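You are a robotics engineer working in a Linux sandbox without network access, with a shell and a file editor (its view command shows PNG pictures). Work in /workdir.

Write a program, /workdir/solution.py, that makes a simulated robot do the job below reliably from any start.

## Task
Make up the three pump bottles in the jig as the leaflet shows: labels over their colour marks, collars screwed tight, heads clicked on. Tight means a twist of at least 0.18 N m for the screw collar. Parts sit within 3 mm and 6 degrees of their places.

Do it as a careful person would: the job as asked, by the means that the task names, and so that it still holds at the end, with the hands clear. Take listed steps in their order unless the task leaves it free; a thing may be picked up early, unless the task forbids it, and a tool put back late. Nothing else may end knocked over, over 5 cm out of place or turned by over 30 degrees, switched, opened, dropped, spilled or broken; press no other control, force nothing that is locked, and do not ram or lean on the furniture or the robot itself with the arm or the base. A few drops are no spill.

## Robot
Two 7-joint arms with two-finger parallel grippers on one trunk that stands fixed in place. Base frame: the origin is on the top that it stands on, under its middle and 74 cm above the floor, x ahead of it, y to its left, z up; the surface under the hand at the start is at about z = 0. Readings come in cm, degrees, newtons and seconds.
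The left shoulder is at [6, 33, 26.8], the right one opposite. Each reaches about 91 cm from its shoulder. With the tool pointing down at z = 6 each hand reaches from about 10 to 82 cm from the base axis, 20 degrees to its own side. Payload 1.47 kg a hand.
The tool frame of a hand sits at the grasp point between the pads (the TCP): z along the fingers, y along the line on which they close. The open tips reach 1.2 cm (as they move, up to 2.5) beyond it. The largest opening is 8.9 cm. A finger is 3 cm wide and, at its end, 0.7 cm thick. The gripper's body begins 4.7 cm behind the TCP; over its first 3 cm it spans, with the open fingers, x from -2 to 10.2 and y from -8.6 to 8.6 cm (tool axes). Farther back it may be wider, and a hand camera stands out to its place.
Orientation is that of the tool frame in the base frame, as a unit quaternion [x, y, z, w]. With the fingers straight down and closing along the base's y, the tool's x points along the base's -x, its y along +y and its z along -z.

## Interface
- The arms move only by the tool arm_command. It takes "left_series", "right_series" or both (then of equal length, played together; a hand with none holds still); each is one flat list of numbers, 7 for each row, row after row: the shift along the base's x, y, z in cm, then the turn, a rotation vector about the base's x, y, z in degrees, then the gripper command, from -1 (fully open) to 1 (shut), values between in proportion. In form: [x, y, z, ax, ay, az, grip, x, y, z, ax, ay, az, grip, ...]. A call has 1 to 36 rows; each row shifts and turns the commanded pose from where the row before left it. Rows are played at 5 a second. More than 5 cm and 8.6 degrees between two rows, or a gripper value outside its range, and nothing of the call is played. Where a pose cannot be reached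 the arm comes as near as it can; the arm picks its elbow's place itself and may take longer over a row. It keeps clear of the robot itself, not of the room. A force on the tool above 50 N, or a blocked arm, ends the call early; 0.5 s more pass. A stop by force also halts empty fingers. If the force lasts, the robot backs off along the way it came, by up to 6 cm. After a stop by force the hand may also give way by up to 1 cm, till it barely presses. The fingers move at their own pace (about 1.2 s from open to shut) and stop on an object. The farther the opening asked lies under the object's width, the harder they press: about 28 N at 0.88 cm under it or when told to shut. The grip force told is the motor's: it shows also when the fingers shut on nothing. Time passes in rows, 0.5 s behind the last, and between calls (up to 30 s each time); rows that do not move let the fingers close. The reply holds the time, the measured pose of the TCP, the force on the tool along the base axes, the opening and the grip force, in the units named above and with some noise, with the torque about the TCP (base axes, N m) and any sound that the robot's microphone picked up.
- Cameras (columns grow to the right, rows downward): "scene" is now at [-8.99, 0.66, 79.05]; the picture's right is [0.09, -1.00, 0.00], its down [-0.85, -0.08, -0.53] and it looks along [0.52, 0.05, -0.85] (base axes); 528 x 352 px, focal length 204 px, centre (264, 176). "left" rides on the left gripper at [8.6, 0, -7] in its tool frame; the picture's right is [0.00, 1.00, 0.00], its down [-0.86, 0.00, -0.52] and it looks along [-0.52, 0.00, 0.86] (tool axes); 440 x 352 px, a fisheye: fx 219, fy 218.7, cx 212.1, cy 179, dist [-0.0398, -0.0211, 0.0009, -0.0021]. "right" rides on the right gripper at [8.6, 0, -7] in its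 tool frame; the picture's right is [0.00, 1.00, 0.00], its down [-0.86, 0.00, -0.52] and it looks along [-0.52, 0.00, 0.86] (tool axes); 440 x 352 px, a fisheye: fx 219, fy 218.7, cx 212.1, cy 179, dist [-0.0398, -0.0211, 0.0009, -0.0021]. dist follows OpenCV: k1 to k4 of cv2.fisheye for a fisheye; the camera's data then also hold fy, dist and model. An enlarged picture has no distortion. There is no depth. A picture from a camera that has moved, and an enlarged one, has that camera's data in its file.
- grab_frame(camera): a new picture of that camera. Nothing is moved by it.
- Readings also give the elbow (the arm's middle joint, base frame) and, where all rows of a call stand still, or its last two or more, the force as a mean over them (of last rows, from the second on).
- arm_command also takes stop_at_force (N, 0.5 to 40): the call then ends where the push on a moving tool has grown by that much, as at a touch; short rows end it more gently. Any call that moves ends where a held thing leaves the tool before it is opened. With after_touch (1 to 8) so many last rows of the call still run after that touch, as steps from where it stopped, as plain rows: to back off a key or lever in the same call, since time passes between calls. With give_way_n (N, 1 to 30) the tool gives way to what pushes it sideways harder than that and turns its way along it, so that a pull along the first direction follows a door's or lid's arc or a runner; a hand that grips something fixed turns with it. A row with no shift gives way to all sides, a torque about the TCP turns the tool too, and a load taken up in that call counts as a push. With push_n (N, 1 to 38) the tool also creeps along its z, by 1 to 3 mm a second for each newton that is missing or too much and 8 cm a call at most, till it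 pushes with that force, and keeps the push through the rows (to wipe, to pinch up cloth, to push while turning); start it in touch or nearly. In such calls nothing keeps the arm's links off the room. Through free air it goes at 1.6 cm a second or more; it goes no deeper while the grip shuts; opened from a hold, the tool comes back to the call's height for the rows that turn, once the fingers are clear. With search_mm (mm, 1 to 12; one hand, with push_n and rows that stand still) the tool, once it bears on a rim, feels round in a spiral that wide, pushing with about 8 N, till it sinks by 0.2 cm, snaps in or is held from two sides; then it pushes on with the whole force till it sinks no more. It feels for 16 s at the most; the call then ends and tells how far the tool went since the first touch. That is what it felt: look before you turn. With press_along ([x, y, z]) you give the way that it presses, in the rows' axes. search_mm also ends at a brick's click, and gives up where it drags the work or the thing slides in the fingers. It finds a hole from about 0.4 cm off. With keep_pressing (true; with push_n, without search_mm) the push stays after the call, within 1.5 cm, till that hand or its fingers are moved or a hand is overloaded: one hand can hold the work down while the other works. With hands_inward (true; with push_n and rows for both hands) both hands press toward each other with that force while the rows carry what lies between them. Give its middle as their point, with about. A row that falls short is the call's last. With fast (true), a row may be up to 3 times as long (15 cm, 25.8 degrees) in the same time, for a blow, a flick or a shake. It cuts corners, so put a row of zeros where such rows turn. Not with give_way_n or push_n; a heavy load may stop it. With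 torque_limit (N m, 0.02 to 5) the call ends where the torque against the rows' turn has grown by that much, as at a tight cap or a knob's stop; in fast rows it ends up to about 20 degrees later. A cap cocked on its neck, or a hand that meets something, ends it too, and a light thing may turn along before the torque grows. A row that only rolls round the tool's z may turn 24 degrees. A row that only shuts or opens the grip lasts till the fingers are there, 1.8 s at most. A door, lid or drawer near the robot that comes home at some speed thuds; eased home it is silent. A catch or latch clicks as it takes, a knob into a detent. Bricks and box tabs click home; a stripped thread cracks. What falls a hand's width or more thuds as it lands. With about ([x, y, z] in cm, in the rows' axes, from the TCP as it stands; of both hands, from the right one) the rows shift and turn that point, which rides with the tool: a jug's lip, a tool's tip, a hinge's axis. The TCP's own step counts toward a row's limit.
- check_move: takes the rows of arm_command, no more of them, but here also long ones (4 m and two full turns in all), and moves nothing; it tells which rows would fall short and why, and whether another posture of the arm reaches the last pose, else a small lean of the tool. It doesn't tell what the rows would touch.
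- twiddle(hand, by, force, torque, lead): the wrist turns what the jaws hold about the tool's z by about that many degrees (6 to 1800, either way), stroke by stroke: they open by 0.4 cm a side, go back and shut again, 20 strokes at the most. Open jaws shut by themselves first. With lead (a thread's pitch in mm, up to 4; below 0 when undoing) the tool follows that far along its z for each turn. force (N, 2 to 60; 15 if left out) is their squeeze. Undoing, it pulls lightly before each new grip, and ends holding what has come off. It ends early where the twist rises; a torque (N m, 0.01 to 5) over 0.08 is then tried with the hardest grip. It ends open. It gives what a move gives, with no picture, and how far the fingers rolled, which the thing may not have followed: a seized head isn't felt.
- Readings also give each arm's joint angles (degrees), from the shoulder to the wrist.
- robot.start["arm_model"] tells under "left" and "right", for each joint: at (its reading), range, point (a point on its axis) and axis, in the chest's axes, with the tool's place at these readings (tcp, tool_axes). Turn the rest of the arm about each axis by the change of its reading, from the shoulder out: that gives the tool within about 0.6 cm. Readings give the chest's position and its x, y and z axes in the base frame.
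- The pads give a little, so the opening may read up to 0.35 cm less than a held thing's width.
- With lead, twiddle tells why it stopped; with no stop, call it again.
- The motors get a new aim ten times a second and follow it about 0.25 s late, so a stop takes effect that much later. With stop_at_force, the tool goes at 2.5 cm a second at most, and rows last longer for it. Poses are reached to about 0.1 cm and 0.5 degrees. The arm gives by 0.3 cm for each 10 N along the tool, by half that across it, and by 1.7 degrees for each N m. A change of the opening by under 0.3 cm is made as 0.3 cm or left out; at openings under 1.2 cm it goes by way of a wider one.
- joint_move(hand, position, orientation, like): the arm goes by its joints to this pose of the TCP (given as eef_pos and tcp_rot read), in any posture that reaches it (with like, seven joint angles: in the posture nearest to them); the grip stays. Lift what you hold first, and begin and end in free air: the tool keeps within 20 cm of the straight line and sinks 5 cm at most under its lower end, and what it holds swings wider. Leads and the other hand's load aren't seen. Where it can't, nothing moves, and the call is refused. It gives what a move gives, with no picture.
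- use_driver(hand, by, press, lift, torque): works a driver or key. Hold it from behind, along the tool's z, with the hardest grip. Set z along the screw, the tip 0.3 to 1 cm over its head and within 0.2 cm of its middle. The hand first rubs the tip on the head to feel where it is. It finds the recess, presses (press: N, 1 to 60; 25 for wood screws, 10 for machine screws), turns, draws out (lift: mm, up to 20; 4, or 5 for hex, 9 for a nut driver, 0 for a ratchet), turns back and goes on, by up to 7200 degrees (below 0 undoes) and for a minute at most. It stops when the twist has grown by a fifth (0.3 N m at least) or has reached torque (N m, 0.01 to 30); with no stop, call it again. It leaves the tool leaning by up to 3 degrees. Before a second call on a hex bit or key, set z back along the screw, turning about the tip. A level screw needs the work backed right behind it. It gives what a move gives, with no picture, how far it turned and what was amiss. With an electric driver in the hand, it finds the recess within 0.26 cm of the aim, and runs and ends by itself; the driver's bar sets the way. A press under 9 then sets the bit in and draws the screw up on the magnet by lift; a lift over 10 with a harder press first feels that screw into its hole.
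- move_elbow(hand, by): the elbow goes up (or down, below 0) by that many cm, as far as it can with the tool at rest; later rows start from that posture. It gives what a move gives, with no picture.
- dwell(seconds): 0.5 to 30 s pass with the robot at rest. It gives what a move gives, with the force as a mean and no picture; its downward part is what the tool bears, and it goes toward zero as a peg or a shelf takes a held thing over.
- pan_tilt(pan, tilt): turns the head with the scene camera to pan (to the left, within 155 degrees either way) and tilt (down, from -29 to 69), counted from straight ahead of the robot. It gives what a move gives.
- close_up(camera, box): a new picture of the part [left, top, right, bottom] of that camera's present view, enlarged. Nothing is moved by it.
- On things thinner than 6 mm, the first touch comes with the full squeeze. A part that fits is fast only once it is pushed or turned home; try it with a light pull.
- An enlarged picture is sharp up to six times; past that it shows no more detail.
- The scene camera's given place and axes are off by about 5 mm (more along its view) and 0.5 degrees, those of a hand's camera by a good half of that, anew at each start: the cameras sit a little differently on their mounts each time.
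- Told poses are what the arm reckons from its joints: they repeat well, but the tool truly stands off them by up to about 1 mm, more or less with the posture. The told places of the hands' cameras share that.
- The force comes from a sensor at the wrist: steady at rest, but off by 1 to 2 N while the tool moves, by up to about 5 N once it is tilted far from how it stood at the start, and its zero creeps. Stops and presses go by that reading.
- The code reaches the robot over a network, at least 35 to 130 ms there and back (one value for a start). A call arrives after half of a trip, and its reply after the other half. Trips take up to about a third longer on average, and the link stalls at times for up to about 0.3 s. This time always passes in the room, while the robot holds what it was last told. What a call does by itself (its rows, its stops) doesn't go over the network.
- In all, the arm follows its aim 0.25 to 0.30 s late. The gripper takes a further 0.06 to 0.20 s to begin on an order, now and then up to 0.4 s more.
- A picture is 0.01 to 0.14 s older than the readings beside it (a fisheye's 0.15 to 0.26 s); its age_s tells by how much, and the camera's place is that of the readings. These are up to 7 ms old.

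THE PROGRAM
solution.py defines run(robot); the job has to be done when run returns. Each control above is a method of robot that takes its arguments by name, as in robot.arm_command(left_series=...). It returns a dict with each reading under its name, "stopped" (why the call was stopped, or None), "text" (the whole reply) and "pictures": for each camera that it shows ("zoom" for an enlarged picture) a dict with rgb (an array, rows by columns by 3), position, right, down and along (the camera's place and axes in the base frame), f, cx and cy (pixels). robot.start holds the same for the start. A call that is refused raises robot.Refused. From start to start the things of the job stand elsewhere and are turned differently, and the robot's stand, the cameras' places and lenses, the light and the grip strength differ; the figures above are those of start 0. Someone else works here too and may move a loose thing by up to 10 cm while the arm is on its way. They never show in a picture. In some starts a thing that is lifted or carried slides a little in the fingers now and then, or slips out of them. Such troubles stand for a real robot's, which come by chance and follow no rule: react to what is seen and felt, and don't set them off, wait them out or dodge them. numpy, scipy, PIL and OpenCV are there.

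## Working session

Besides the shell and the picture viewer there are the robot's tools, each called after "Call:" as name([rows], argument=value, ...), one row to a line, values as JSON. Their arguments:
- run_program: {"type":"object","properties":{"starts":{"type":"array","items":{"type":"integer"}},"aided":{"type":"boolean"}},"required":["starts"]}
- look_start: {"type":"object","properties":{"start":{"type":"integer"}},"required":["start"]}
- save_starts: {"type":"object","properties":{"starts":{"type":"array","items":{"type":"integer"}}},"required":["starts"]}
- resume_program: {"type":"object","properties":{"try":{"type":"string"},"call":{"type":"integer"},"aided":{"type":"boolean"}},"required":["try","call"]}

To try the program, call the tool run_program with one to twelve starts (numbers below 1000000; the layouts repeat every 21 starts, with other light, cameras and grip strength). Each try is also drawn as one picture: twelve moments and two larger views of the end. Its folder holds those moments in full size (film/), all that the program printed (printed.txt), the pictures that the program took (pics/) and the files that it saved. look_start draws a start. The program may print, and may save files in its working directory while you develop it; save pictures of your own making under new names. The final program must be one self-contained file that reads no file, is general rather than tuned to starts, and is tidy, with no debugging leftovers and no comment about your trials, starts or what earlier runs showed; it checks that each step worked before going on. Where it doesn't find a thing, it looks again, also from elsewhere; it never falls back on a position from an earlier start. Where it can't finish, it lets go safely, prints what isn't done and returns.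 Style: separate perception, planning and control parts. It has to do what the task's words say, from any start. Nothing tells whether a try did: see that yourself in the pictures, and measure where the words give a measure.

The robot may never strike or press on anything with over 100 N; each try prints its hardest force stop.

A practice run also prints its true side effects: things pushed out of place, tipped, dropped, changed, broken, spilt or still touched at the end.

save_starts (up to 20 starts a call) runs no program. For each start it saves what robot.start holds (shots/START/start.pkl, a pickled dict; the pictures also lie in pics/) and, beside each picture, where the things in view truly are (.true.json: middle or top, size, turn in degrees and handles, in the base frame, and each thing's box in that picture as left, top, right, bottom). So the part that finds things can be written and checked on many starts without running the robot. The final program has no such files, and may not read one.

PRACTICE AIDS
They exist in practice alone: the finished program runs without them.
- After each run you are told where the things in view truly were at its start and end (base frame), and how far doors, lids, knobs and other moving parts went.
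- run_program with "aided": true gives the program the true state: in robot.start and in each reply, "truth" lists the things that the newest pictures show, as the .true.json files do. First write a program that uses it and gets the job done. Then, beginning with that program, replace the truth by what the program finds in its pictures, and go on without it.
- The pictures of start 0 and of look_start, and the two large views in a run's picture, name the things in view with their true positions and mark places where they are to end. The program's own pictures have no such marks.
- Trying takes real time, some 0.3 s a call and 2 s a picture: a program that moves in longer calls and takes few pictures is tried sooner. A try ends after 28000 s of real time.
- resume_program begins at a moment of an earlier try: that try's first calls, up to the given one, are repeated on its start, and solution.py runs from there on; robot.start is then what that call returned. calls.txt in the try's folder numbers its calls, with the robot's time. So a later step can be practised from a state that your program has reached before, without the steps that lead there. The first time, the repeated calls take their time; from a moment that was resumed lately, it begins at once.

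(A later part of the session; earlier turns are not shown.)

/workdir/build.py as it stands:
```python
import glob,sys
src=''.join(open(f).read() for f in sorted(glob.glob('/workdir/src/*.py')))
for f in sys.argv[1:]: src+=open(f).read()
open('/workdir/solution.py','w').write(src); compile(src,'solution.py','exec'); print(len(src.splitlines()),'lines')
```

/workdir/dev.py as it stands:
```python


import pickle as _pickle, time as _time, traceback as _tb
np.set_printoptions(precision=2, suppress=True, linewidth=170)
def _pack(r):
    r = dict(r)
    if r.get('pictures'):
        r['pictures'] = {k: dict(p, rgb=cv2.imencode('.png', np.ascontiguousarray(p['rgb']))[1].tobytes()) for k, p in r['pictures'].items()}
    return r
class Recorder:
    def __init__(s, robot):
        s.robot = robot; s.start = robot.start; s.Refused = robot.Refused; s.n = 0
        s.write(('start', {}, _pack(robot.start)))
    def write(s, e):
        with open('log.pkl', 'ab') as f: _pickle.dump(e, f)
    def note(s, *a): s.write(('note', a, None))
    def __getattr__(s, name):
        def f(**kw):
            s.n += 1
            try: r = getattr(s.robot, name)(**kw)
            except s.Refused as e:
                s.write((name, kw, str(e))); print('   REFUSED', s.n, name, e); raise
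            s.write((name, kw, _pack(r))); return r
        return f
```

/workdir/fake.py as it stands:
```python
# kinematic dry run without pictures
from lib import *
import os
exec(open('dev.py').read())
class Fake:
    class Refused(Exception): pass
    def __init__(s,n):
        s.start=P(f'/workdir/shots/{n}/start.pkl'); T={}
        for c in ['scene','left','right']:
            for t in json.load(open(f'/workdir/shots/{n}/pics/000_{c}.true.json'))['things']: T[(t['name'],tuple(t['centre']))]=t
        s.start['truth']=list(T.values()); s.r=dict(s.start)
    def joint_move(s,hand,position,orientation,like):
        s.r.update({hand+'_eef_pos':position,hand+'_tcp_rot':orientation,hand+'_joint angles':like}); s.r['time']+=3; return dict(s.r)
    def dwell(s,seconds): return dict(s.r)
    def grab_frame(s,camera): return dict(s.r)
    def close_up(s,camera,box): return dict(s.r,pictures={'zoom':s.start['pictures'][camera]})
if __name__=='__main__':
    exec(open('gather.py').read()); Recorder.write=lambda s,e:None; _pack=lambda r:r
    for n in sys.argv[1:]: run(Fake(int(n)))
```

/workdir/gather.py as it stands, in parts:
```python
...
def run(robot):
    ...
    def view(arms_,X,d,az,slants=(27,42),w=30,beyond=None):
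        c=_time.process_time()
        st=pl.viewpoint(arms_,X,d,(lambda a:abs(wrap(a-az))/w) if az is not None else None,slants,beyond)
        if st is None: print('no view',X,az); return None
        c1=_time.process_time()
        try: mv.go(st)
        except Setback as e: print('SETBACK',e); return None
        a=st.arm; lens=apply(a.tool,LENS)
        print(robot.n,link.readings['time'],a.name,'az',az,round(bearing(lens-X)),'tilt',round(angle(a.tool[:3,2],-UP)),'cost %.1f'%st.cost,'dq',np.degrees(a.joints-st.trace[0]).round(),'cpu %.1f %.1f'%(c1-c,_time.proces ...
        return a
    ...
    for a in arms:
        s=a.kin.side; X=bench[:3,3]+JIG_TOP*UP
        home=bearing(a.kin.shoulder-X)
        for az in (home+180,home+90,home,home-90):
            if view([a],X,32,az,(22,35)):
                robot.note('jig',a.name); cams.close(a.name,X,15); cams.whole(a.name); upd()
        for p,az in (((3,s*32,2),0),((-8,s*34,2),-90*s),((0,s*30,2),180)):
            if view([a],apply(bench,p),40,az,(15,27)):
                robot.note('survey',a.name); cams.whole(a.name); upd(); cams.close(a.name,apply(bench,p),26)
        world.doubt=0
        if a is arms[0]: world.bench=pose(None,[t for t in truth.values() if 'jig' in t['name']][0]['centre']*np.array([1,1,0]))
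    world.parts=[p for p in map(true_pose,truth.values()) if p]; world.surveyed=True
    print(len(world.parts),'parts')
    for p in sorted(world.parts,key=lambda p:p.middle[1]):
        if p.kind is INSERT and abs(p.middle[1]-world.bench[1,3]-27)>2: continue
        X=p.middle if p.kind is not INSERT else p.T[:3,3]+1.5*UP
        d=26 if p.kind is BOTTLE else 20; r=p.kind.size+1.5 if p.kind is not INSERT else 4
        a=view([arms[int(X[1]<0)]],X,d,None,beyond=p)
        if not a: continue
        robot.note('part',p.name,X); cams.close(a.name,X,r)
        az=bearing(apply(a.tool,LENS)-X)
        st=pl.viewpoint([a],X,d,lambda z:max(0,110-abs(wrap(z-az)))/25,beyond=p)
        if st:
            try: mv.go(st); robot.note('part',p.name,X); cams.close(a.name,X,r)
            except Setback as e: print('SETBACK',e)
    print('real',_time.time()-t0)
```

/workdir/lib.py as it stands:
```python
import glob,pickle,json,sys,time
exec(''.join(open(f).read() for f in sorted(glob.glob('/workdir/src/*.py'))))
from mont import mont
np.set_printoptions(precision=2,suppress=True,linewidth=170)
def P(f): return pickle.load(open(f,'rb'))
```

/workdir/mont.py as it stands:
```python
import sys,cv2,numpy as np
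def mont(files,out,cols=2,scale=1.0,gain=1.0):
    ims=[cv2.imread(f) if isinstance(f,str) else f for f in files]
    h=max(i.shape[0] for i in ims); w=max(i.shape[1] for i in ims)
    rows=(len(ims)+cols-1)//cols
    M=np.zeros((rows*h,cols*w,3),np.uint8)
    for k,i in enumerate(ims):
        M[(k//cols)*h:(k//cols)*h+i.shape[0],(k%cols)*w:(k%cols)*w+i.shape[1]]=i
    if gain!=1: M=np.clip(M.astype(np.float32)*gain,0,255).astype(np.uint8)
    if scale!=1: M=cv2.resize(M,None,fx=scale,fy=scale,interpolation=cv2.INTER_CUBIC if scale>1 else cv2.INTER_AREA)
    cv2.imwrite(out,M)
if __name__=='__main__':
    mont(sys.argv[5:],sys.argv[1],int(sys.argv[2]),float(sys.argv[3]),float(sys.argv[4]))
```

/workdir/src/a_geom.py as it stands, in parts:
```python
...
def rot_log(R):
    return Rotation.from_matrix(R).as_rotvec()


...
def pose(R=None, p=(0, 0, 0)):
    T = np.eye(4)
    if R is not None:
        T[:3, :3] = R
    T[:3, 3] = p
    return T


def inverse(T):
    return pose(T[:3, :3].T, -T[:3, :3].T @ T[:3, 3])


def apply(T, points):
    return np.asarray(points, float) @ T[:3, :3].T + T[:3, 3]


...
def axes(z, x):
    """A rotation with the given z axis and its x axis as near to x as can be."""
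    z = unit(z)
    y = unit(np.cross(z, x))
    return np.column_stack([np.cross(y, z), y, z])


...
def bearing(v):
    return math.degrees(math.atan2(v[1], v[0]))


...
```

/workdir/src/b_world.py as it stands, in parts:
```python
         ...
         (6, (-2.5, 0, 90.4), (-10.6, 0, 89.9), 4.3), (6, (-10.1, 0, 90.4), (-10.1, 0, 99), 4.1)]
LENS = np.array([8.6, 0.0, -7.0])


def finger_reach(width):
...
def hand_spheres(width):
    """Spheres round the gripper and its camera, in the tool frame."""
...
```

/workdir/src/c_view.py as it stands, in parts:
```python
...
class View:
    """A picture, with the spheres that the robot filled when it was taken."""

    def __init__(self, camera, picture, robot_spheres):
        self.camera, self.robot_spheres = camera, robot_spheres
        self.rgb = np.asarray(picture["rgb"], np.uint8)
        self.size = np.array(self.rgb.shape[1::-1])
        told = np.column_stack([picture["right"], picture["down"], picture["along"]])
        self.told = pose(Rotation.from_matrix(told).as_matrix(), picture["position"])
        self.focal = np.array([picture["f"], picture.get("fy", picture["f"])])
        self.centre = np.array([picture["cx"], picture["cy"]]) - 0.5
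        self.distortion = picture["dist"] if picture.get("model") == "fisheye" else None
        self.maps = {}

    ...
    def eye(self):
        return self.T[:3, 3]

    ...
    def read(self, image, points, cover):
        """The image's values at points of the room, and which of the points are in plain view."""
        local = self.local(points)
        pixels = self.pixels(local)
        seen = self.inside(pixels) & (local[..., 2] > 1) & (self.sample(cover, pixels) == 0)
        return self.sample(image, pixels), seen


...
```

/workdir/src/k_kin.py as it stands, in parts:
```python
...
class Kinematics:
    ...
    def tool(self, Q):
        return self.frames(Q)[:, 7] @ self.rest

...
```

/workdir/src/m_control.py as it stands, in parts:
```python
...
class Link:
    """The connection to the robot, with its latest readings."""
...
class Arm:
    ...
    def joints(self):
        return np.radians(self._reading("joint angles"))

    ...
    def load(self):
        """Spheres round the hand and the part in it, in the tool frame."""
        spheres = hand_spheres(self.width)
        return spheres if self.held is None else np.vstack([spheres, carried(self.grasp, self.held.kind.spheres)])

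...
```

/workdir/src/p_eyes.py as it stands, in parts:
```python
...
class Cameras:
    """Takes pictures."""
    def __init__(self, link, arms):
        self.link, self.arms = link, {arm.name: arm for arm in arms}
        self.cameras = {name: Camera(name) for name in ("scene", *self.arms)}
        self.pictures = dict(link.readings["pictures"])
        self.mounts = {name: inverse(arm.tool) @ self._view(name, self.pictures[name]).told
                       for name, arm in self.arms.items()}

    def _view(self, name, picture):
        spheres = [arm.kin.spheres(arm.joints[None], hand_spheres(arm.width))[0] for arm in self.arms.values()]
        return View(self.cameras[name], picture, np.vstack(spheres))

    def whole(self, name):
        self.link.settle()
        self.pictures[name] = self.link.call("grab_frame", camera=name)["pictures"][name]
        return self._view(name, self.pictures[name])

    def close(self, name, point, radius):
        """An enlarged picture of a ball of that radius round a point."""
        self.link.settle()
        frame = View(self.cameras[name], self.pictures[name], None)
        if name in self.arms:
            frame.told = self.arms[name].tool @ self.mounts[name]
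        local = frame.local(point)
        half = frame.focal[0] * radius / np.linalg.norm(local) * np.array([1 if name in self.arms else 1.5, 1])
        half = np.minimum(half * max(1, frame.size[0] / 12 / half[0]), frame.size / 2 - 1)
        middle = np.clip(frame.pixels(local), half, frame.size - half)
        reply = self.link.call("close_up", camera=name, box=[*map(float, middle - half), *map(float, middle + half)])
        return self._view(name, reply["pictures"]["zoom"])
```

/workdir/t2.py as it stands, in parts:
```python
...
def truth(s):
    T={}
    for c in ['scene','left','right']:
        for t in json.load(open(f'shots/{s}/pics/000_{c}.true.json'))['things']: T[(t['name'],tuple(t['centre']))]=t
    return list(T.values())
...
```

Call:
run_program(starts=[5,13,14,1], aided=true)

```text
start 5: the program ran to its end; ended at 181 s after 133 calls; force stops 0; side effects: none; picture: runs/014_start5/film.png
truly, at the start (base frame, cm): pink refill bottle middle [22.0, -9.7, 6.3], turned -7.0 degrees; pump insert middle [41.0, 12.5, 7.7], turned -90.0 degrees; green refill bottle middle [43.7, 24.1, 2.2], turned 24.0 degrees; pump insert middle [41.0, 6.5, 7.7], turned -90.0 degrees; blue refill bottle middle [45.0, -39.5, 6.3], turned -50.0 degrees; pump insert middle [41.0, 0.5, 7.7], turned -90.0 degrees; screw collar middle [43.3, -18.3, 1.8], turned 172.0 degrees; pump head middle [46.2, -24.6, 2.2], turned 166.0 degrees; screw collar middle [38.5, -39.5, 1.8], turned -10.0 degrees; pump head middle [39.0, -51.9, 2.2], turned 7.0 degrees; screw collar middle [16.0, -41.5, 1.5], turned -143.0 degrees; pump head middle [18.7, -56.1, 2.2], turned 55.0 degrees; pump bottle leaflet middle [59.5, -21.4, 13.3], turned -89.0 degrees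; bottle jig middle [34.0, -20.5, 3.1], turned -90.0 degrees; pump kit board middle [32.0, -20.5, 5.2], turned -90.0 degrees
truly, at the end (base frame, cm): pink refill bottle middle [22.0, -9.7, 6.3], turned -7.0 degrees; pump insert middle [41.0, 12.5, 7.7], turned -90.0 degrees; green refill bottle middle [43.7, 24.1, 2.2], turned 24.0 degrees; pump insert middle [41.0, 6.5, 7.7], turned -90.0 degrees; blue refill bottle middle [45.0, -39.5, 6.3], turned -50.0 degrees; pump insert middle [41.0, 0.5, 7.7], turned -90.0 degrees; screw collar middle [43.3, -18.3, 1.8], turned 172.0 degrees; pump head middle [46.2, -24.6, 2.2], turned 166.0 degrees; screw collar middle [38.5, -39.5, 1.8], turned -10.0 degrees; pump head middle [39.0, -51.9, 2.2], turned 7.0 degrees; screw collar middle [16.0, -41.5, 1.5], turned -143.0 degrees; pump head middle [18.7, -56.1, 2.2], turned 55.0 degrees; bottle jig middle [34.0, -20.5, 3.1], turned -90.0 degrees; pump kit board middle [32.0, -20.5, 5.2], turned -90.0 degrees; pump bottle leaflet middle [59.5, -21.4, 13.3], turned -89.0 degrees
10 19.2 left az 298.1170224465898 -80 tilt 6 cost 1.7 dq [-0. -0.  1.  1. -1. -0.  0.] cpu 0.3 1.3
14 22.9 left az 208.11702244658977 -160 tilt 6 cost 0.6 dq [-2. -0.  3.  0. -1. -0.  1.] cpu 0.2 0.0
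18 26.2 left az 118.11702244658976 120 tilt 14 cost 0.7 dq [ 0.  0.  0. -0. -0. -0.  0.] cpu 0.2 0.0
22 32.0 left az 28.117022446589758 20 tilt 14 cost 0.9 dq [-0.  0.  0. -0.  0. -0. -0.] cpu 0.2 0.0
26 35.5 left az 0 -40 tilt 10 cost 2.0 dq [-2.  0.  2. -0.  0.  0. -0.] cpu 0.2 0.0
30 40.1 left az -90.0 -80 tilt 3 cost 0.6 dq [-0.  0.  0. -0.  0.  0. -0.] cpu 0.2 0.0
34 44.4 left az 180 -180 tilt 2 cost 0.2 dq [ 1.  0. -1. -0. -0.  0. -0.] cpu 0.2 0.0
39 51.8 right az 22.995903575854953 20 tilt 7 cost 0.4 dq [ 0.  0.  0. -0. -0.  0.  0.] cpu 0.2 0.3
43 55.6 right az -67.00409642414505 -60 tilt 6 cost 0.5 dq [-1. -0.  1.  0.  0. -0. -0.] cpu 0.2 0.0
47 59.2 right az -157.00409642414505 -160 tilt 14 cost 0.6 dq [ 0.  0. -0.  0. -0. -0.  0.] cpu 0.2 0.0
51 66.2 right az -247.00409642414505 120 tilt 7 cost 0.7 dq [-1. -0.  1. -0.  0.  0. -0.] cpu 0.2 0.0
55 69.8 right az 0 39 tilt 10 cost 1.8 dq [ 1.  0. -1. -0. -1.  0.  1.] cpu 0.2 0.0
59 73.9 right az 90.0 80 tilt 3 cost 0.6 dq [ 1.  0. -1.  0. -0.  0.  0.] cpu 0.2 0.0
63 81.3 right az 180 -180 tilt 3 cost 0.4 dq [-0. -0.  0.  0.  0. -0. -1.] cpu 0.2 0.0
12 parts
68 85.5 right az None 180 tilt 18 cost 0.5 dq [ 3.  0. -3.  0. -1. -0.  1.] cpu 0.3 0.1
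76 100.4 right az None 40 tilt 2 cost 0.1 dq [-0. -0. -0.  0. -0. -0. -0.] cpu 0.2 0.3
82 111.8 right az None 20 tilt 36 cost 1.0 dq [ 3. -0. -3.  0. -0. -0.  1.] cpu 0.6 0.0
88 121.1 right az None -99 tilt 7 cost 0.3 dq [-0.  0.  1. -1. -0.  0. -0.] cpu 0.2 0.0
95 130.8 right az None 140 tilt 1 cost 0.4 dq [ 3. -0. -3. -0. -1.  0.  1.] cpu 0.2 0.0
103 142.2 right az None 0 tilt 1 cost 0.1 dq [-1. -0.  1.  0.  0. -0. -0.] cpu 0.2 0.1
109 149.0 right az None 140 tilt 2 cost 0.1 dq [ 0. -0.  0. -0.  0.  0. -0.] cpu 0.2 0.0
115 156.3 right az None 60 tilt 8 cost 0.3 dq [-1. -0.  1. -0.  0. -0. -0.] cpu 0.2 0.0
122 167.5 left az None -39 tilt 1 cost 0.2 dq [-2. -0.  2.  0.  0. -0. -0.] cpu 0.2 0.3
128 175.4 left az None -140 tilt 7 cost 0.3 dq [ 2. -0. -2. -0. -0.  0.  0.] cpu 0.2 0.0
real 153.07774186134338

start 13: the program ran to its end; ended at 170 s after 131 calls; force stops 0; side effects: none; picture: runs/014_start13/film.png
truly, at the start (base frame, cm): pink refill bottle middle [59.2, 23.4, 2.2], turned -120.0 degrees; pump insert middle [46.0, 27.5, 7.7], turned -90.0 degrees; green refill bottle middle [23.6, 23.6, 6.3], turned -37.0 degrees; pump insert middle [46.0, 21.5, 7.7], turned -90.0 degrees; blue refill bottle middle [49.9, -10.6, 6.3], turned -32.0 degrees; pump insert middle [46.0, 15.5, 7.7], turned -90.0 degrees; screw collar middle [49.1, 1.9, 1.8], turned -30.0 degrees; pump head middle [32.9, -47.2, 1.3], turned 160.0 degrees; screw collar middle [49.1, -17.7, 1.8], turned -14.0 degrees; pump head middle [45.0, -35.0, 2.2], turned -148.0 degrees; screw collar middle [25.8, -5.5, 1.8], turned -2.0 degrees; pump head middle [26.2, -34.9, 2.2], turned -103.0 degrees; bottle jig middle [39.0, -5.5, 3.1], turned -90.0 degrees; pump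 kit board middle [37.0, -5.5, 5.2], turned -90.0 degrees; pump bottle leaflet middle [64.0, -5.5, 13.3], turned -90.0 degrees
truly, at the end (base frame, cm): pink refill bottle middle [59.2, 23.4, 2.2], turned -120.0 degrees; pump insert middle [46.0, 27.5, 7.7], turned -90.0 degrees; green refill bottle middle [23.6, 23.6, 6.3], turned -37.0 degrees; pump insert middle [46.0, 21.5, 7.7], turned -90.0 degrees; blue refill bottle middle [49.9, -10.6, 6.3], turned -32.0 degrees; pump insert middle [46.0, 15.5, 7.7], turned -90.0 degrees; screw collar middle [49.1, 1.9, 1.8], turned -30.0 degrees; pump head middle [32.9, -47.2, 1.3], turned 160.0 degrees; screw collar middle [49.1, -17.7, 1.8], turned -14.0 degrees; pump head middle [45.0, -35.0, 2.2], turned -148.0 degrees; screw collar middle [25.8, -5.5, 1.8], turned -2.0 degrees; pump head middle [26.2, -34.9, 2.2], turned -103.0 degrees; pump kit board middle [37.0, -5.5, 5.2], turned -90.0 degrees; bottle jig middle [39.0, -5.5, 3.1], turned -90.0 degrees
7 14.5 left az 310.66780512321793 -40 tilt 7 cost 0.7 dq [-1.  0.  1. -0. -0.  0.  0.] cpu 0.2 0.1
11 18.6 left az 220.66780512321796 -140 tilt 6 cost 0.3 dq [-7.  0.  7.  0. -1. -0.  1.] cpu 0.2 0.0
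15 22.0 left az 130.66780512321796 140 tilt 14 cost 0.8 dq [-3.  0.  3.  0.  1. -0. -0.] cpu 0.2 0.0
19 28.7 left az 40.66780512321796 40 tilt 6 cost 0.6 dq [ 2.  0. -3. -0.  0.  0. -0.] cpu 0.2 0.0
24 33.1 left az 0 -40 tilt 10 cost 2.3 dq [ 1. -0. -1. -0. -0.  0.  0.] cpu 0.2 0.1
28 37.0 left az -90.0 -80 tilt 3 cost 0.6 dq [-1.  0.  1.  0.  0. -0. -1.] cpu 0.2 0.0
32 41.0 left az 180 180 tilt 3 cost 0.3 dq [ 2. -0. -1. -0. -1.  1.  1.] cpu 0.2 0.0
37 48.7 right az 38.89686707139728 40 tilt 6 cost 0.4 dq [-3.  0.  3. -0. -0.  0.  0.] cpu 0.2 0.3
41 52.8 right az -51.10313292860272 -60 tilt 6 cost 0.6 dq [-3.  0.  2. -0.  0.  0. -0.] cpu 0.2 0.0
45 56.2 right az -141.10313292860272 -140 tilt 14 cost 0.6 dq [-1. -0.  1. -0.  1.  0. -0.] cpu 0.2 0.0
49 62.7 right az -231.10313292860272 120 tilt 6 cost 0.8 dq [ 3.  0. -3.  0. -0. -0.  0.] cpu 0.2 0.0
54 67.8 right az 0 0 tilt 3 cost 1.5 dq [ 0.  0. -0.  0.  0. -0.  0.] cpu 0.2 0.1
58 71.6 right az 90.0 80 tilt 3 cost 0.6 dq [ 0.  0. -0. -0. -0.  0.  0.] cpu 0.2 0.0
62 78.3 right az 180 -180 tilt 10 cost 0.6 dq [-1. -0.  1. -0.  0.  0. -1.] cpu 0.2 0.0
12 parts
66 81.5 right az None 20 tilt 36 cost 1.0 dq [-0. -0.  1.  0.  0. -0.  0.] cpu 0.2 0.0
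75 94.6 right az None -61 tilt 1 cost 0.3 dq [ 1. -0. -1.  0. -0. -0. -0.] cpu 0.2 0.2
81 102.5 right az None 0 tilt 16 cost 0.7 dq [-0. -0.  0.  0.  0. -0.  0.] cpu 0.2 0.0
88 111.5 right az None 120 tilt 1 cost 0.2 dq [-2.  0.  2. -0.  0.  0. -0.] cpu 0.2 0.0
95 120.6 right az None -60 tilt 8 cost 0.2 dq [ 0.  0.  0. -0. -0.  0.  0.] cpu 0.2 0.0
101 128.2 right az None 80 tilt 1 cost 0.2 dq [-2. -0.  2.  0.  0. -0. -0.] cpu 0.2 0.0
108 139.1 left az None -20 tilt 2 cost 0.3 dq [-1.  0.  1. -0. -0.  0.  0.] cpu 0.2 0.3
114 146.5 left az None 120 tilt 2 cost 0.1 dq [-2. -0.  2.  0.  1. -0. -0.] cpu 0.2 0.0
120 156.3 left az None -160 tilt 7 cost 0.4 dq [-1.  0.  1. -0.  0.  0.  0.] cpu 0.2 0.0
126 164.6 left az None -20 tilt 7 cost 0.4 dq [-1. -0.  1.  0.  0. -0. -0.] cpu 0.2 0.0
real 143.42399430274963

start 14: the program ran to its end; ended at 184 s after 134 calls; force stops 0; side effects: none; picture: runs/014_start14/film.png
truly, at the start (base frame, cm): pink refill bottle middle [15.1, 2.0, 2.2], turned 73.0 degrees; pump insert middle [46.0, 27.5, 7.7], turned -90.0 degrees; green refill bottle middle [38.4, 38.1, 2.2], turned -30.0 degrees; pump insert middle [46.0, 21.5, 7.7], turned -90.0 degrees; blue refill bottle middle [25.3, -49.7, 2.2], turned 5.0 degrees; pump insert middle [46.0, 15.5, 7.7], turned -90.0 degrees; screw collar middle [49.1, -9.5, 1.8], turned -133.0 degrees; pump head middle [41.4, -38.8, 2.2], turned 167.0 degrees; screw collar middle [29.3, -9.4, 1.8], turned 144.0 degrees; pump head middle [39.4, -25.0, 2.2], turned 0.0 degrees; screw collar middle [30.2, -17.3, 1.8], turned -54.0 degrees; pump head middle [36.6, -31.5, 2.2], turned 126.0 degrees; bottle jig middle [39.0, -5.5, 3.1], turned -90.0 degrees; pump kit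 board middle [37.0, -5.5, 5.2], turned -90.0 degrees; pump bottle leaflet middle [64.0, -5.3, 13.3], turned -90.0 degrees
truly, at the end (base frame, cm): pink refill bottle middle [15.1, 2.0, 2.2], turned 73.0 degrees; pump insert middle [46.0, 27.5, 7.7], turned -90.0 degrees; green refill bottle middle [38.4, 38.1, 2.2], turned -30.0 degrees; pump insert middle [46.0, 21.5, 7.7], turned -90.0 degrees; blue refill bottle middle [25.3, -49.7, 2.2], turned 5.0 degrees; pump insert middle [46.0, 15.5, 7.7], turned -90.0 degrees; screw collar middle [49.1, -9.5, 1.8], turned -133.0 degrees; pump head middle [41.4, -38.8, 2.2], turned 167.0 degrees; screw collar middle [29.3, -9.4, 1.8], turned 144.0 degrees; pump head middle [39.4, -25.0, 2.2], turned 0.0 degrees; screw collar middle [30.2, -17.3, 1.8], turned -54.0 degrees; pump head middle [36.6, -31.5, 2.2], turned 126.0 degrees; bottle jig middle [39.0, -5.5, 3.1], turned -90.0 degrees; pump kit board middle [37.0, -5.5, 5.2], turned -90.0 degrees
7 13.9 left az 310.6387602396668 -40 tilt 7 cost 0.7 dq [-1.  0.  1.  0. -0.  0.  0.] cpu 0.2 0.1
11 18.3 left az 220.63876023966682 -140 tilt 6 cost 0.3 dq [-7.  0.  7.  0. -1. -0.  1.] cpu 0.2 0.0
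15 22.1 left az 130.63876023966682 140 tilt 14 cost 0.8 dq [-3. -0.  3.  0.  1. -0. -0.] cpu 0.2 0.0
19 29.1 left az 40.63876023966682 40 tilt 7 cost 0.6 dq [ 0. -0. -1.  0.  0. -0. -0.] cpu 0.2 0.0
24 34.0 left az 0 -40 tilt 9 cost 2.3 dq [-1.  0.  1. -0.  0. -0. -0.] cpu 0.2 0.1
28 38.3 left az -90.0 -80 tilt 2 cost 0.6 dq [-0.  0.  0. -0.  0. -0. -0.] cpu 0.2 0.0
32 42.6 left az 180 180 tilt 3 cost 0.3 dq [-1.  0.  1.  0.  1. -0. -1.] cpu 0.2 0.0
37 51.5 right az 38.85539173649039 40 tilt 6 cost 0.4 dq [-0. -0.  0.  0. -0.  0. -0.] cpu 0.2 0.2
41 56.7 right az -51.14460826350961 -60 tilt 6 cost 0.6 dq [-3.  0.  3. -0.  0.  0. -0.] cpu 0.2 0.0
45 60.5 right az -141.1446082635096 -140 tilt 14 cost 0.6 dq [-2. -0.  1.  0.  1. -0. -0.] cpu 0.2 0.0
49 67.3 right az -231.1446082635096 120 tilt 7 cost 0.8 dq [ 3.  0. -2. -0. -0.  0.  1.] cpu 0.2 0.0
54 72.9 right az 0 -1 tilt 3 cost 1.5 dq [ 0.  0. -0. -0.  0.  0.  0.] cpu 0.2 0.1
58 77.0 right az 90.0 80 tilt 2 cost 0.6 dq [ 1. -0. -1.  0. -0. -0.  0.] cpu 0.2 0.0
62 84.0 right az 180 180 tilt 10 cost 0.6 dq [-1. -0.  1.  0.  0. -0. -0.] cpu 0.2 0.0
12 parts
68 93.3 right az None -179 tilt 17 cost 0.8 dq [ 1.  1. -1. -0. -1. -0.  1.] cpu 0.2 2.8
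78 107.6 right az None -160 tilt 2 cost 0.4 dq [ 1.  1. -1. -0. -1. -0.  1.] cpu 0.2 0.0
85 116.5 right az None -20 tilt 2 cost 0.5 dq [ 1.  0. -1. -0. -1.  0.  1.] cpu 0.2 0.0
91 124.0 right az None 120 tilt 2 cost 0.1 dq [-2. -0.  3.  0.  1. -0. -0.] cpu 0.2 0.0
97 131.5 right az None 20 tilt 17 cost 0.4 dq [-1.  0.  1. -0. -0.  0.  0.] cpu 0.2 0.0
103 140.2 right az None 160 tilt 2 cost 0.1 dq [ 1. -0. -1. -0. -0.  0.  0.] cpu 0.2 0.0
109 148.0 right az None 60 tilt 1 cost 0.2 dq [-1. -0.  1.  0.  0. -0.  0.] cpu 0.2 0.0
116 160.3 left az None -61 tilt 8 cost 0.4 dq [ 2. -0. -2.  0. -1. -0.  1.] cpu 0.2 0.3
123 170.2 left az None -140 tilt 1 cost 0.2 dq [-0.  0. -0. -0.  0.  0. -0.] cpu 0.2 0.0
129 178.0 left az None 1 tilt 8 cost 0.2 dq [ 0. -0. -1.  0.  0.  0. -0.] cpu 0.2 0.0
real 155.44593048095703

start 1: the program ran to its end; ended at 175 s after 135 calls; force stops 0; side effects: none; picture: runs/014_start1/film.png
truly, at the start (base frame, cm): pink refill bottle middle [26.8, 7.2, 6.3], turned -46.0 degrees; pump insert middle [46.0, 17.5, 7.7], turned -90.0 degrees; green refill bottle middle [24.8, -2.3, 6.3], turned 141.0 degrees; pump insert middle [46.0, 11.5, 7.7], turned -90.0 degrees; blue refill bottle middle [42.6, -35.5, 6.3], turned 158.0 degrees; pump insert middle [46.0, 5.5, 7.7], turned -90.0 degrees; screw collar middle [21.5, -37.3, 1.6], turned 151.0 degrees; pump head middle [20.7, -54.0, 1.3], turned -154.0 degrees; screw collar middle [46.2, -49.2, 1.8], turned -42.0 degrees; pump head middle [32.8, -39.0, 2.2], turned 117.0 degrees; screw collar middle [36.1, -53.6, 1.4], turned 162.0 degrees; pump head middle [49.5, -29.9, 2.2], turned 70.0 degrees; bottle jig middle [39.0, -15.5, 3.1], turned -90.0 degrees; pump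 kit board middle [37.0, -15.5, 5.2], turned -90.0 degrees; pump bottle leaflet middle [64.6, -12.7, 13.3], turned -90.0 degrees
truly, at the end (base frame, cm): pink refill bottle middle [26.8, 7.2, 6.3], turned -46.0 degrees; pump insert middle [46.0, 17.5, 7.7], turned -90.0 degrees; green refill bottle middle [24.8, -2.3, 6.3], turned 141.0 degrees; pump insert middle [46.0, 11.5, 7.7], turned -90.0 degrees; blue refill bottle middle [42.6, -35.5, 6.3], turned 158.0 degrees; pump insert middle [46.0, 5.5, 7.7], turned -90.0 degrees; screw collar middle [21.5, -37.3, 1.6], turned 151.0 degrees; pump head middle [20.7, -54.0, 1.3], turned -154.0 degrees; screw collar middle [46.2, -49.2, 1.8], turned -42.0 degrees; pump head middle [32.8, -39.0, 2.2], turned 117.0 degrees; screw collar middle [36.1, -53.6, 1.4], turned 162.0 degrees; pump head middle [49.5, -29.9, 2.2], turned 70.0 degrees; pump bottle leaflet middle [64.6, -12.7, 13.3], turned -90.0 degrees; bottle jig middle [39.0, -15.5, 3.1], turned -90.0 degrees; pump kit board middle [37.0, -15.5, 5.2], turned -90.0 degrees
7 13.8 left az 304.237350614291 -60 tilt 7 cost 0.6 dq [-1.  0.  1. -0. -1.  0.  0.] cpu 0.2 0.3
11 17.5 left az 214.23735061429105 -140 tilt 6 cost 0.5 dq [ 1.  0. -1. -0.  0. -0. -0.] cpu 0.2 0.0
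15 20.8 left az 124.23735061429105 120 tilt 27 cost 1.0 dq [-1. -0.  1.  0.  0.  0. -0.] cpu 0.2 0.0
19 27.5 left az 34.237350614291046 40 tilt 7 cost 0.8 dq [-1.  0.  1. -0. -0.  0. -0.] cpu 0.2 0.0
24 32.0 left az 0 -40 tilt 10 cost 2.3 dq [ 3. -0. -3.  0. -0.  0.  0.] cpu 0.2 0.1
28 35.9 left az -90.0 -80 tilt 3 cost 0.6 dq [-1. -0.  1.  0.  0. -0. -0.] cpu 0.2 0.0
32 40.1 left az 180 180 tilt 3 cost 0.2 dq [ 0. -0. -0. -0.  0. -0. -0.] cpu 0.2 0.0
37 48.3 right az 27.950692538552403 19 tilt 7 cost 0.6 dq [-0.  0.  0. -0.  0.  0. -0.] cpu 0.2 0.3
41 52.7 right az -62.0493074614476 -60 tilt 6 cost 0.3 dq [-0.  0.  0. -0.  0.  0. -0.] cpu 0.2 0.0
45 56.3 right az -152.0493074614476 -140 tilt 6 cost 0.8 dq [ 0. -0. -0.  0. -0. -0.  0.] cpu 0.2 0.0
49 63.1 right az -242.0493074614476 120 tilt 7 cost 0.6 dq [ 3.  0. -2. -0. -1.  0.  1.] cpu 0.2 0.0
54 67.7 right az 0 0 tilt 3 cost 1.3 dq [ 0.  0. -1. -0. -0. -0.  0.] cpu 0.2 0.2
58 71.6 right az 90.0 80 tilt 3 cost 0.6 dq [-0. -0.  0.  0.  0. -0.  0.] cpu 0.2 0.0
62 78.5 right az 180 180 tilt 10 cost 0.5 dq [ 0.  0. -0. -0. -0.  0.  0.] cpu 0.2 0.0
12 parts
68 84.5 right az None -160 tilt 18 cost 0.5 dq [ 2.  0. -2. -0. -0.  0.  0.] cpu 0.3 0.4
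76 96.4 right az None 60 tilt 17 cost 0.4 dq [-0. -0.  0. -0. -0.  0.  0.] cpu 0.2 0.0
83 107.2 right az None -160 tilt 1 cost 0.2 dq [-4. -0.  4. -0. -0.  0. -0.] cpu 0.2 0.0
91 117.5 right az None 0 tilt 17 cost 0.4 dq [ 1.  0. -1. -0. -0.  0.  1.] cpu 0.2 0.0
98 127.5 right az None 20 tilt 27 cost 0.8 dq [-1.  0.  1. -0.  0.  0.  0.] cpu 0.5 0.0
104 135.8 right az None -99 tilt 7 cost 0.2 dq [-0.  0.  1. -1. -0.  0.  0.] cpu 0.2 0.0
110 142.6 right az None 20 tilt 2 cost 0.1 dq [ 0.  0. -0. -0.  0.  0.  0.] cpu 0.2 0.0
117 151.3 right az None -60 tilt 8 cost 0.3 dq [-2. -0.  2. -0.  1.  0. -1.] cpu 0.2 0.0
124 162.0 left az None -40 tilt 8 cost 0.3 dq [-1. -0.  1.  0.  0. -0. -0.] cpu 0.2 0.2
130 169.1 left az None -120 tilt 2 cost 0.2 dq [-0.  0.  0. -0.  0.  0. -0.] cpu 0.2 0.0
real 148.4449338912964
```

```bash
cd /workdir && cat >> lib.py <<'E'
def readlog(run):
    out=[]
    with open(f'/workdir/runs/{run}/log.pkl','rb') as f:
        while True:
            try: e=pickle.load(f)
            except EOFError: break
            out.append(e)
    return out
def unpack(r):
    r=dict(r)
    if r.get('pictures'): r['pictures']={k:dict(p,rgb=cv2.imdecode(np.frombuffer(p['rgb'],np.uint8),1)) for k,p in r['pictures'].items()}
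    return r
class Stub:
    Refused=Exception
    def __init__(s,st): s.start=st
class Data:
    """all views of a run: .views list with .note .truth .tool .call"""
    def __init__(s,run):
        log=readlog(run); s.run=run; st=unpack(log[0][2]); s.link=Link(Stub(st)); s.arms=[Arm(s.link,h) for h in('left','right')]; s.cams=Cameras(s.link,s.arms)
        s.views=[]; note=('start',); s.truth={}; n=0
        for k,(name,kw,r) in enumerate(log):
            if name=='note': note=kw; continue
            n+=name!='start'
            if isinstance(r,str): continue
            r=unpack(r); s.link.readings.update(r)
            for t in r.get('truth',[]): s.truth[(t['name'],tuple(np.round(t['centre'])))]=t
            for c,p in (r.get('pictures') or {}).items():
                cam=kw['camera'] if c=='zoom' else c
                v=s.cams._view(cam,p); v.note=note; v.zoom=c=='zoom'; v.truth=r.get('truth'); v.call=n; v.time=r['time']
                v.tool=s.cams.arms[cam].tool if cam!='scene' else None; v.width=s.cams.arms[cam].width if cam!='scene' else None
                s.views.append(v)
        s.truth=list(s.truth.values())
    def sel(s,note=None,cam=None,zoom=None): return [v for v in s.views if (note is None or v.note[0]==note) and (cam is None or v.camera.name==cam) and (zoom is None or v.zoom==zoom)]
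def bgr(v): return np.ascontiguousarray(v.rgb[...,::-1])
E
python3 - <<'E'
from lib import *
d=Data('014_start5')
np.set_printoptions(precision=3)
for h in('left','right'):
    M=np.array([inverse(v.tool)@v.told for v in d.sel(cam=h)]); print(M[:,:3,3].mean(0),M[:,:3,3].std(0),M[0,:3,3],M[:,:3,:3].std(0).max())
mont([bgr(v) for v in d.sel('scene')+d.sel('jig','right')[:4]+d.sel('survey')],'v/a.png',6,0.6,1.2)
E
```

```text
Traceback (most recent call last):
  File "<stdin>", line 2, in <module>
  File "/workdir/lib.py", line 34, in __init__
    v=s.cams._view(cam,p); v.note=note; v.zoom=c=='zoom'; v.truth=r.get('truth'); v.call=n; v.time=r['time']
                                                                                                   ~^^^^^^^^
KeyError: 'time'
```

View /workdir/v/a.png

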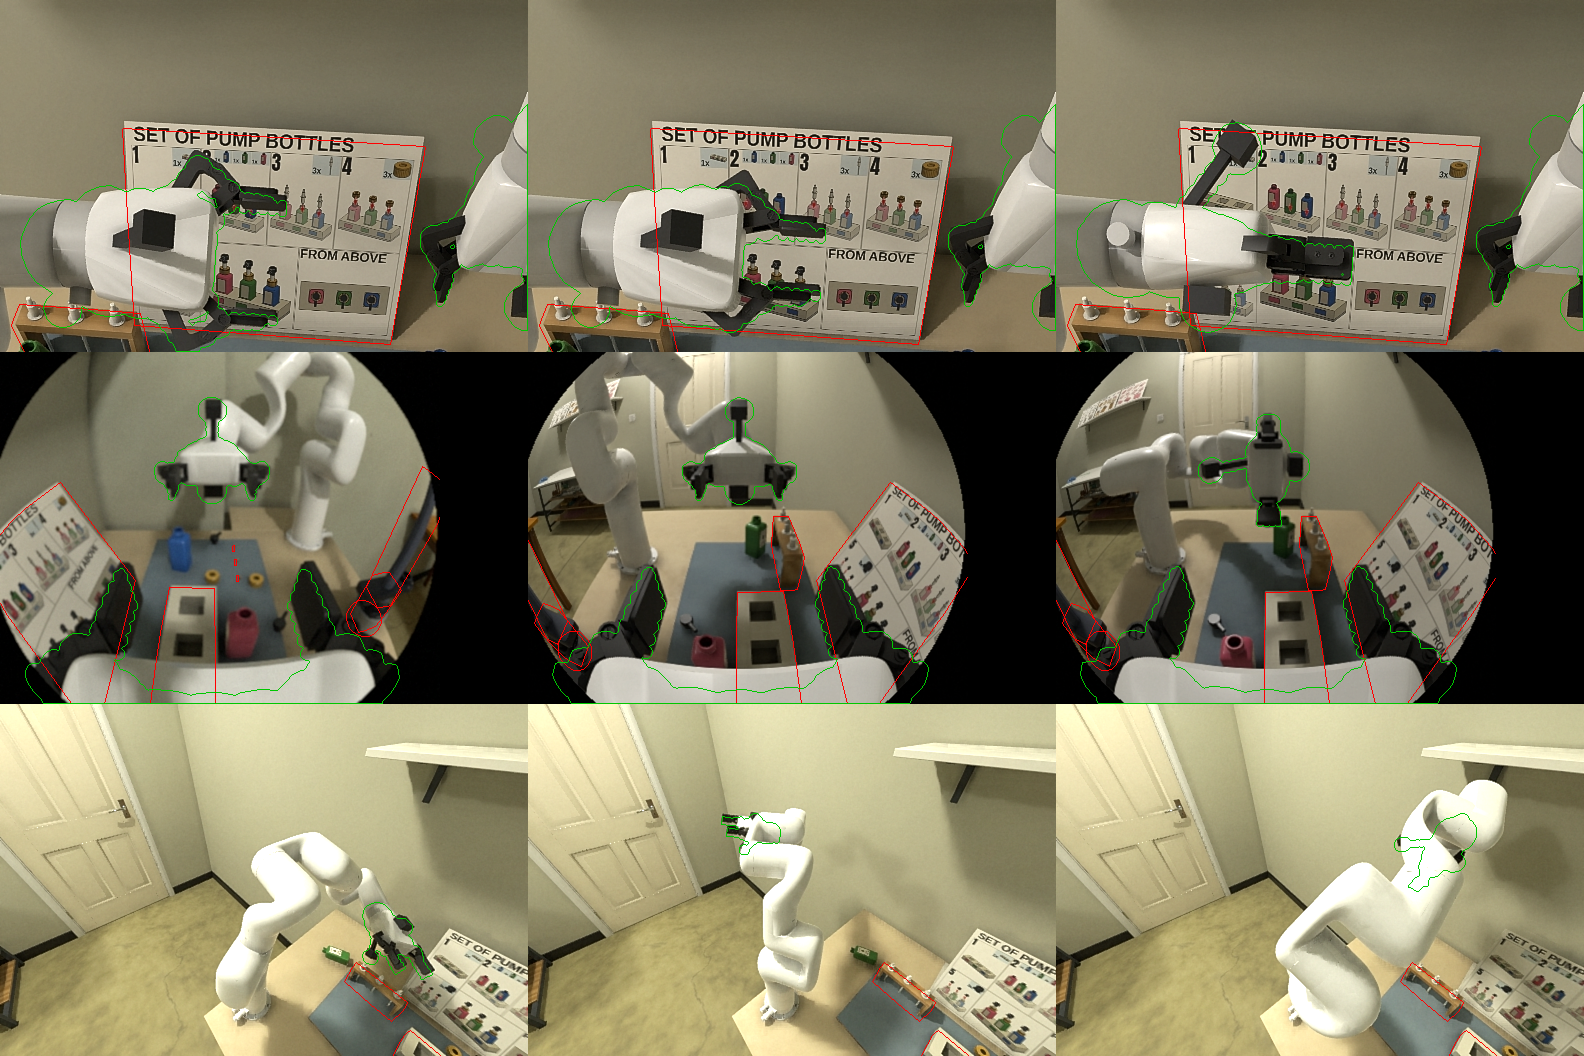

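```bash
cd /workdir && sed -i "s/v.time=r\['time'\]/v.time=s.link.readings['time']/" lib.py && python3 - <<'E'
from lib import *
log=readlog('014_start5'); print([ (e[0],list(e[2].keys()),e[2]['text'][:200]) for e in log if e[0]=='close_up'][0])
d=Data('014_start5')
np.set_printoptions(precision=3)
for h in('left','right'):
    M=np.array([inverse(v.tool)@v.told for v in d.sel(cam=h)]); print(M[:,:3,3].mean(0),M[:,:3,3].std(0),M[0,:3,3],M[:,:3,:3].std(0).max())
# settle: joint_move reply vs dwell reply
e=[(np.abs(np.array(a[2][a[1]['hand']+'_eef_pos'])-b[2][a[1]['hand']+'_eef_pos']).max(),np.abs(np.array(a[1]['position'])-b[2][a[1]['hand']+'_eef_pos']).max()) for a,b in zip([e for e in log if e[0]!='note'],[e for e in log if e[0]!='note'][1:]) if a[0]=='joint_move' and b[0]=='dwell']
print(np.mean(e,0),np.max(e,0))
mont([bgr(v) for v in d.sel('scene')+d.sel('jig','right')[:4]+d.sel('survey')],'v/a.png',6,0.55,1.2)
E
```

```text
('close_up', ['stopped', 'text', '5.53 times; it has an f, cx and cy of its own', 'truth', 'pictures'], '5.53 times; it has an f, cx and cy of its own')
[ 8.646 -0.029 -7.064] [0.069 0.058 0.019] [ 8.58 -0.05 -7.06] 0.0013431840733197
[ 8.626  0.012 -6.949] [0.061 0.05  0.018] [ 8.536 -0.066 -6.957] 0.001330804982470297
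[0.023 0.042] [0.13  0.119]
```

View /workdir/v/a.png

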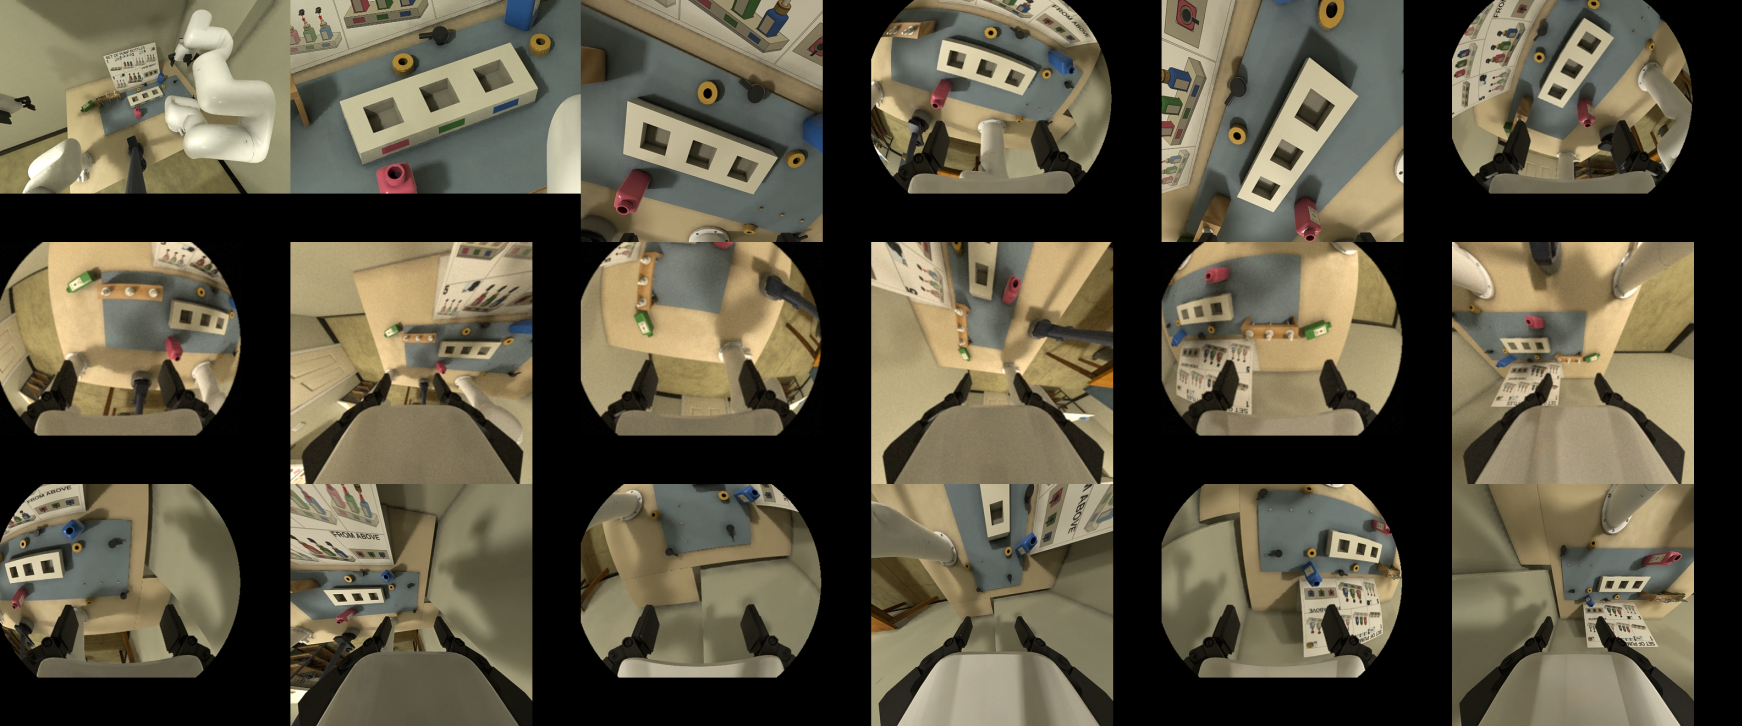

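```bash
cd /workdir && python3 - <<'E'
from lib import *
np.set_printoptions(precision=3)
for run in ('014_start5','014_start13'):
  d=Data(run)
  for h in('left','right'):
    V=[v for v in d.sel(cam=h) if v.note[0]!='start']
    # told = tool*m + c (base-frame const)
    A=np.vstack([np.hstack([v.tool[:3,:3],np.eye(3)]) for v in V]); b=np.concatenate([v.told[:3,3]-v.tool[:3,3] for v in V])
    x=np.linalg.lstsq(A,b,rcond=None)[0]; print(h,x,(A@x-b).std())
    R0=Rotation.from_matrix([ (inverse(v.tool)@v.told)[:3,:3] for v in V]).mean().as_matrix()
    b=np.concatenate([np.degrees(rot_log(v.told[:3,:3]@(v.tool[:3,:3]@R0).T)) for v in V]); x=np.linalg.lstsq(A,b,rcond=None)[0]; print('  rot',x,(A@x-b).std(),b.std())
    if h=='right' and run.endswith('5'):
        for v in V[:14:2]: print(v.tool[:3,3],round(bearing(v.tool[:,0])),(inverse(v.tool)@v.told)[:3,3],v.told[:3,3]-apply(v.tool,LENS))
E
```

```text
left [ 8.637  0.002 -6.939  0.064 -0.068  0.127] 0.014873951162607741
  rot [-0.002  0.025 -0.333  0.09   0.032 -0.337] 0.04419695482535411 0.0663027105856139
right [ 8.622  0.003 -7.018  0.066 -0.034 -0.072] 0.013938109738965936
  rot [-0.015 -0.005 -0.01   0.084  0.041 -0.011] 0.03371574680130784 0.04825905069957424
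[ 37.26 -19.91  29.  ] 20 [ 8.707  0.061 -6.947] [ 0.115 -0.023 -0.064]
[ 36.1  -23.11  29.  ] -60 [ 8.689 -0.034 -6.966] [ 0.072 -0.056 -0.043]
[ 29.54 -18.28  28.41] -122 [ 8.6   -0.047 -6.936] [ 0.052 -0.03  -0.051]
[ 33.39 -18.48  28.96] 120 [ 8.566  0.05  -6.93 ] [ 0.064 -0.011 -0.066]
[ 38.33 -47.38  33.62] 1 [ 8.661  0.016 -6.925] [ 0.062 -0.027 -0.071]
[ 28.21 -53.61  34.  ] 80 [ 8.604  0.072 -6.95 ] [ 0.072 -0.011 -0.051]
[ 34.29 -50.79  34.06] -180 [ 8.537 -0.042 -6.938] [ 0.066 -0.041 -0.059]
left [ 8.623 -0.    -7.042 -0.081 -0.011  0.01 ] 0.015347432491921092
  rot [ 0.009  0.001  0.101 -0.014  0.024  0.102] 0.04577968635491878 0.04887316189761427
right [ 8.631  0.003 -6.965 -0.061 -0.035 -0.014] 0.017519779682532214
  rot [-0.     0.005  0.011  0.002  0.027  0.009] 0.041732175343722935 0.043438093701269324
```

```bash
cd /workdir && python3 - <<'E'
s=open('src/p_eyes.py').read()
s=s.replace('''        self.mounts = {name: inverse(arm.tool) @ self._view(name, self.pictures[name]).told
                       for name, arm in self.arms.items()}

    def _view(self, name, picture):
        spheres = [arm.kin.spheres(arm.joints[None], hand_spheres(arm.width))[0] for arm in self.arms.values()]
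        return View(self.cameras[name], picture, np.vstack(spheres))
''','''
    def _view(self, name, picture):
        spheres = [arm.kin.spheres(arm.joints[None], hand_spheres(arm.width))[0] for arm in self.arms.values()]
        if name in self.arms:
            told = self.arms[name].tool @ CAMERA_MOUNT
        else:
            told = pose(axes(picture["along"], picture["right"]), picture["position"])
        return View(self.cameras[name], picture, told, np.vstack(spheres))
''').replace('''        frame = View(self.cameras[name], self.pictures[name], None)
        if name in self.arms:
            frame.told = self.arms[name].tool @ self.mounts[name]
''','''        frame = self._view(name, self.pictures[name])
''')
open('src/p_eyes.py','w').write(s)
s=open('src/c_view.py').read()
s=s.replace('''    def __init__(self, camera, picture, robot_spheres):
        self.camera, self.robot_spheres = camera, robot_spheres''','''    def __init__(self, camera, picture, told, robot_spheres):
        self.camera, self.told, self.robot_spheres = camera, told, robot_spheres''').replace('''        told = np.column_stack([picture["right"], picture["down"], picture["along"]])
        self.told = pose(Rotation.from_matrix(told).as_matrix(), picture["position"])
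''','')
open('src/c_view.py','w').write(s)
s=open('src/b_world.py').read()
s=s.replace('''LENS = np.array([8.6, 0.0, -7.0])
''','''LENS = np.array([8.6, 0.0, -7.0])
CAMERA_MOUNT = pose(axes((-0.517, 0, 0.856), (0, 1, 0)), LENS)
''')
open('src/b_world.py','w').write(s)
s=open('gather.py').read()
s=s.replace("; cams.close(a.name,apply(bench,p),26)","").replace("print('real'","_print('real'").replace("print('SETBACK'","_print('SETBACK'").replace("print('no view'","_print('no view'")
open('gather.py','w').write(s)
s=open('dev.py').read()
s+='''_print = print
def print(*a):
    with open('log.txt', 'a') as f: _print(*a, file=f)
'''
open('dev.py','w').write(s)
E
python3 build.py dev.py gather.py; python3 fake.py 3; rm -f log.txt
```

```text
1028 lines
real 9.005555629730225
```

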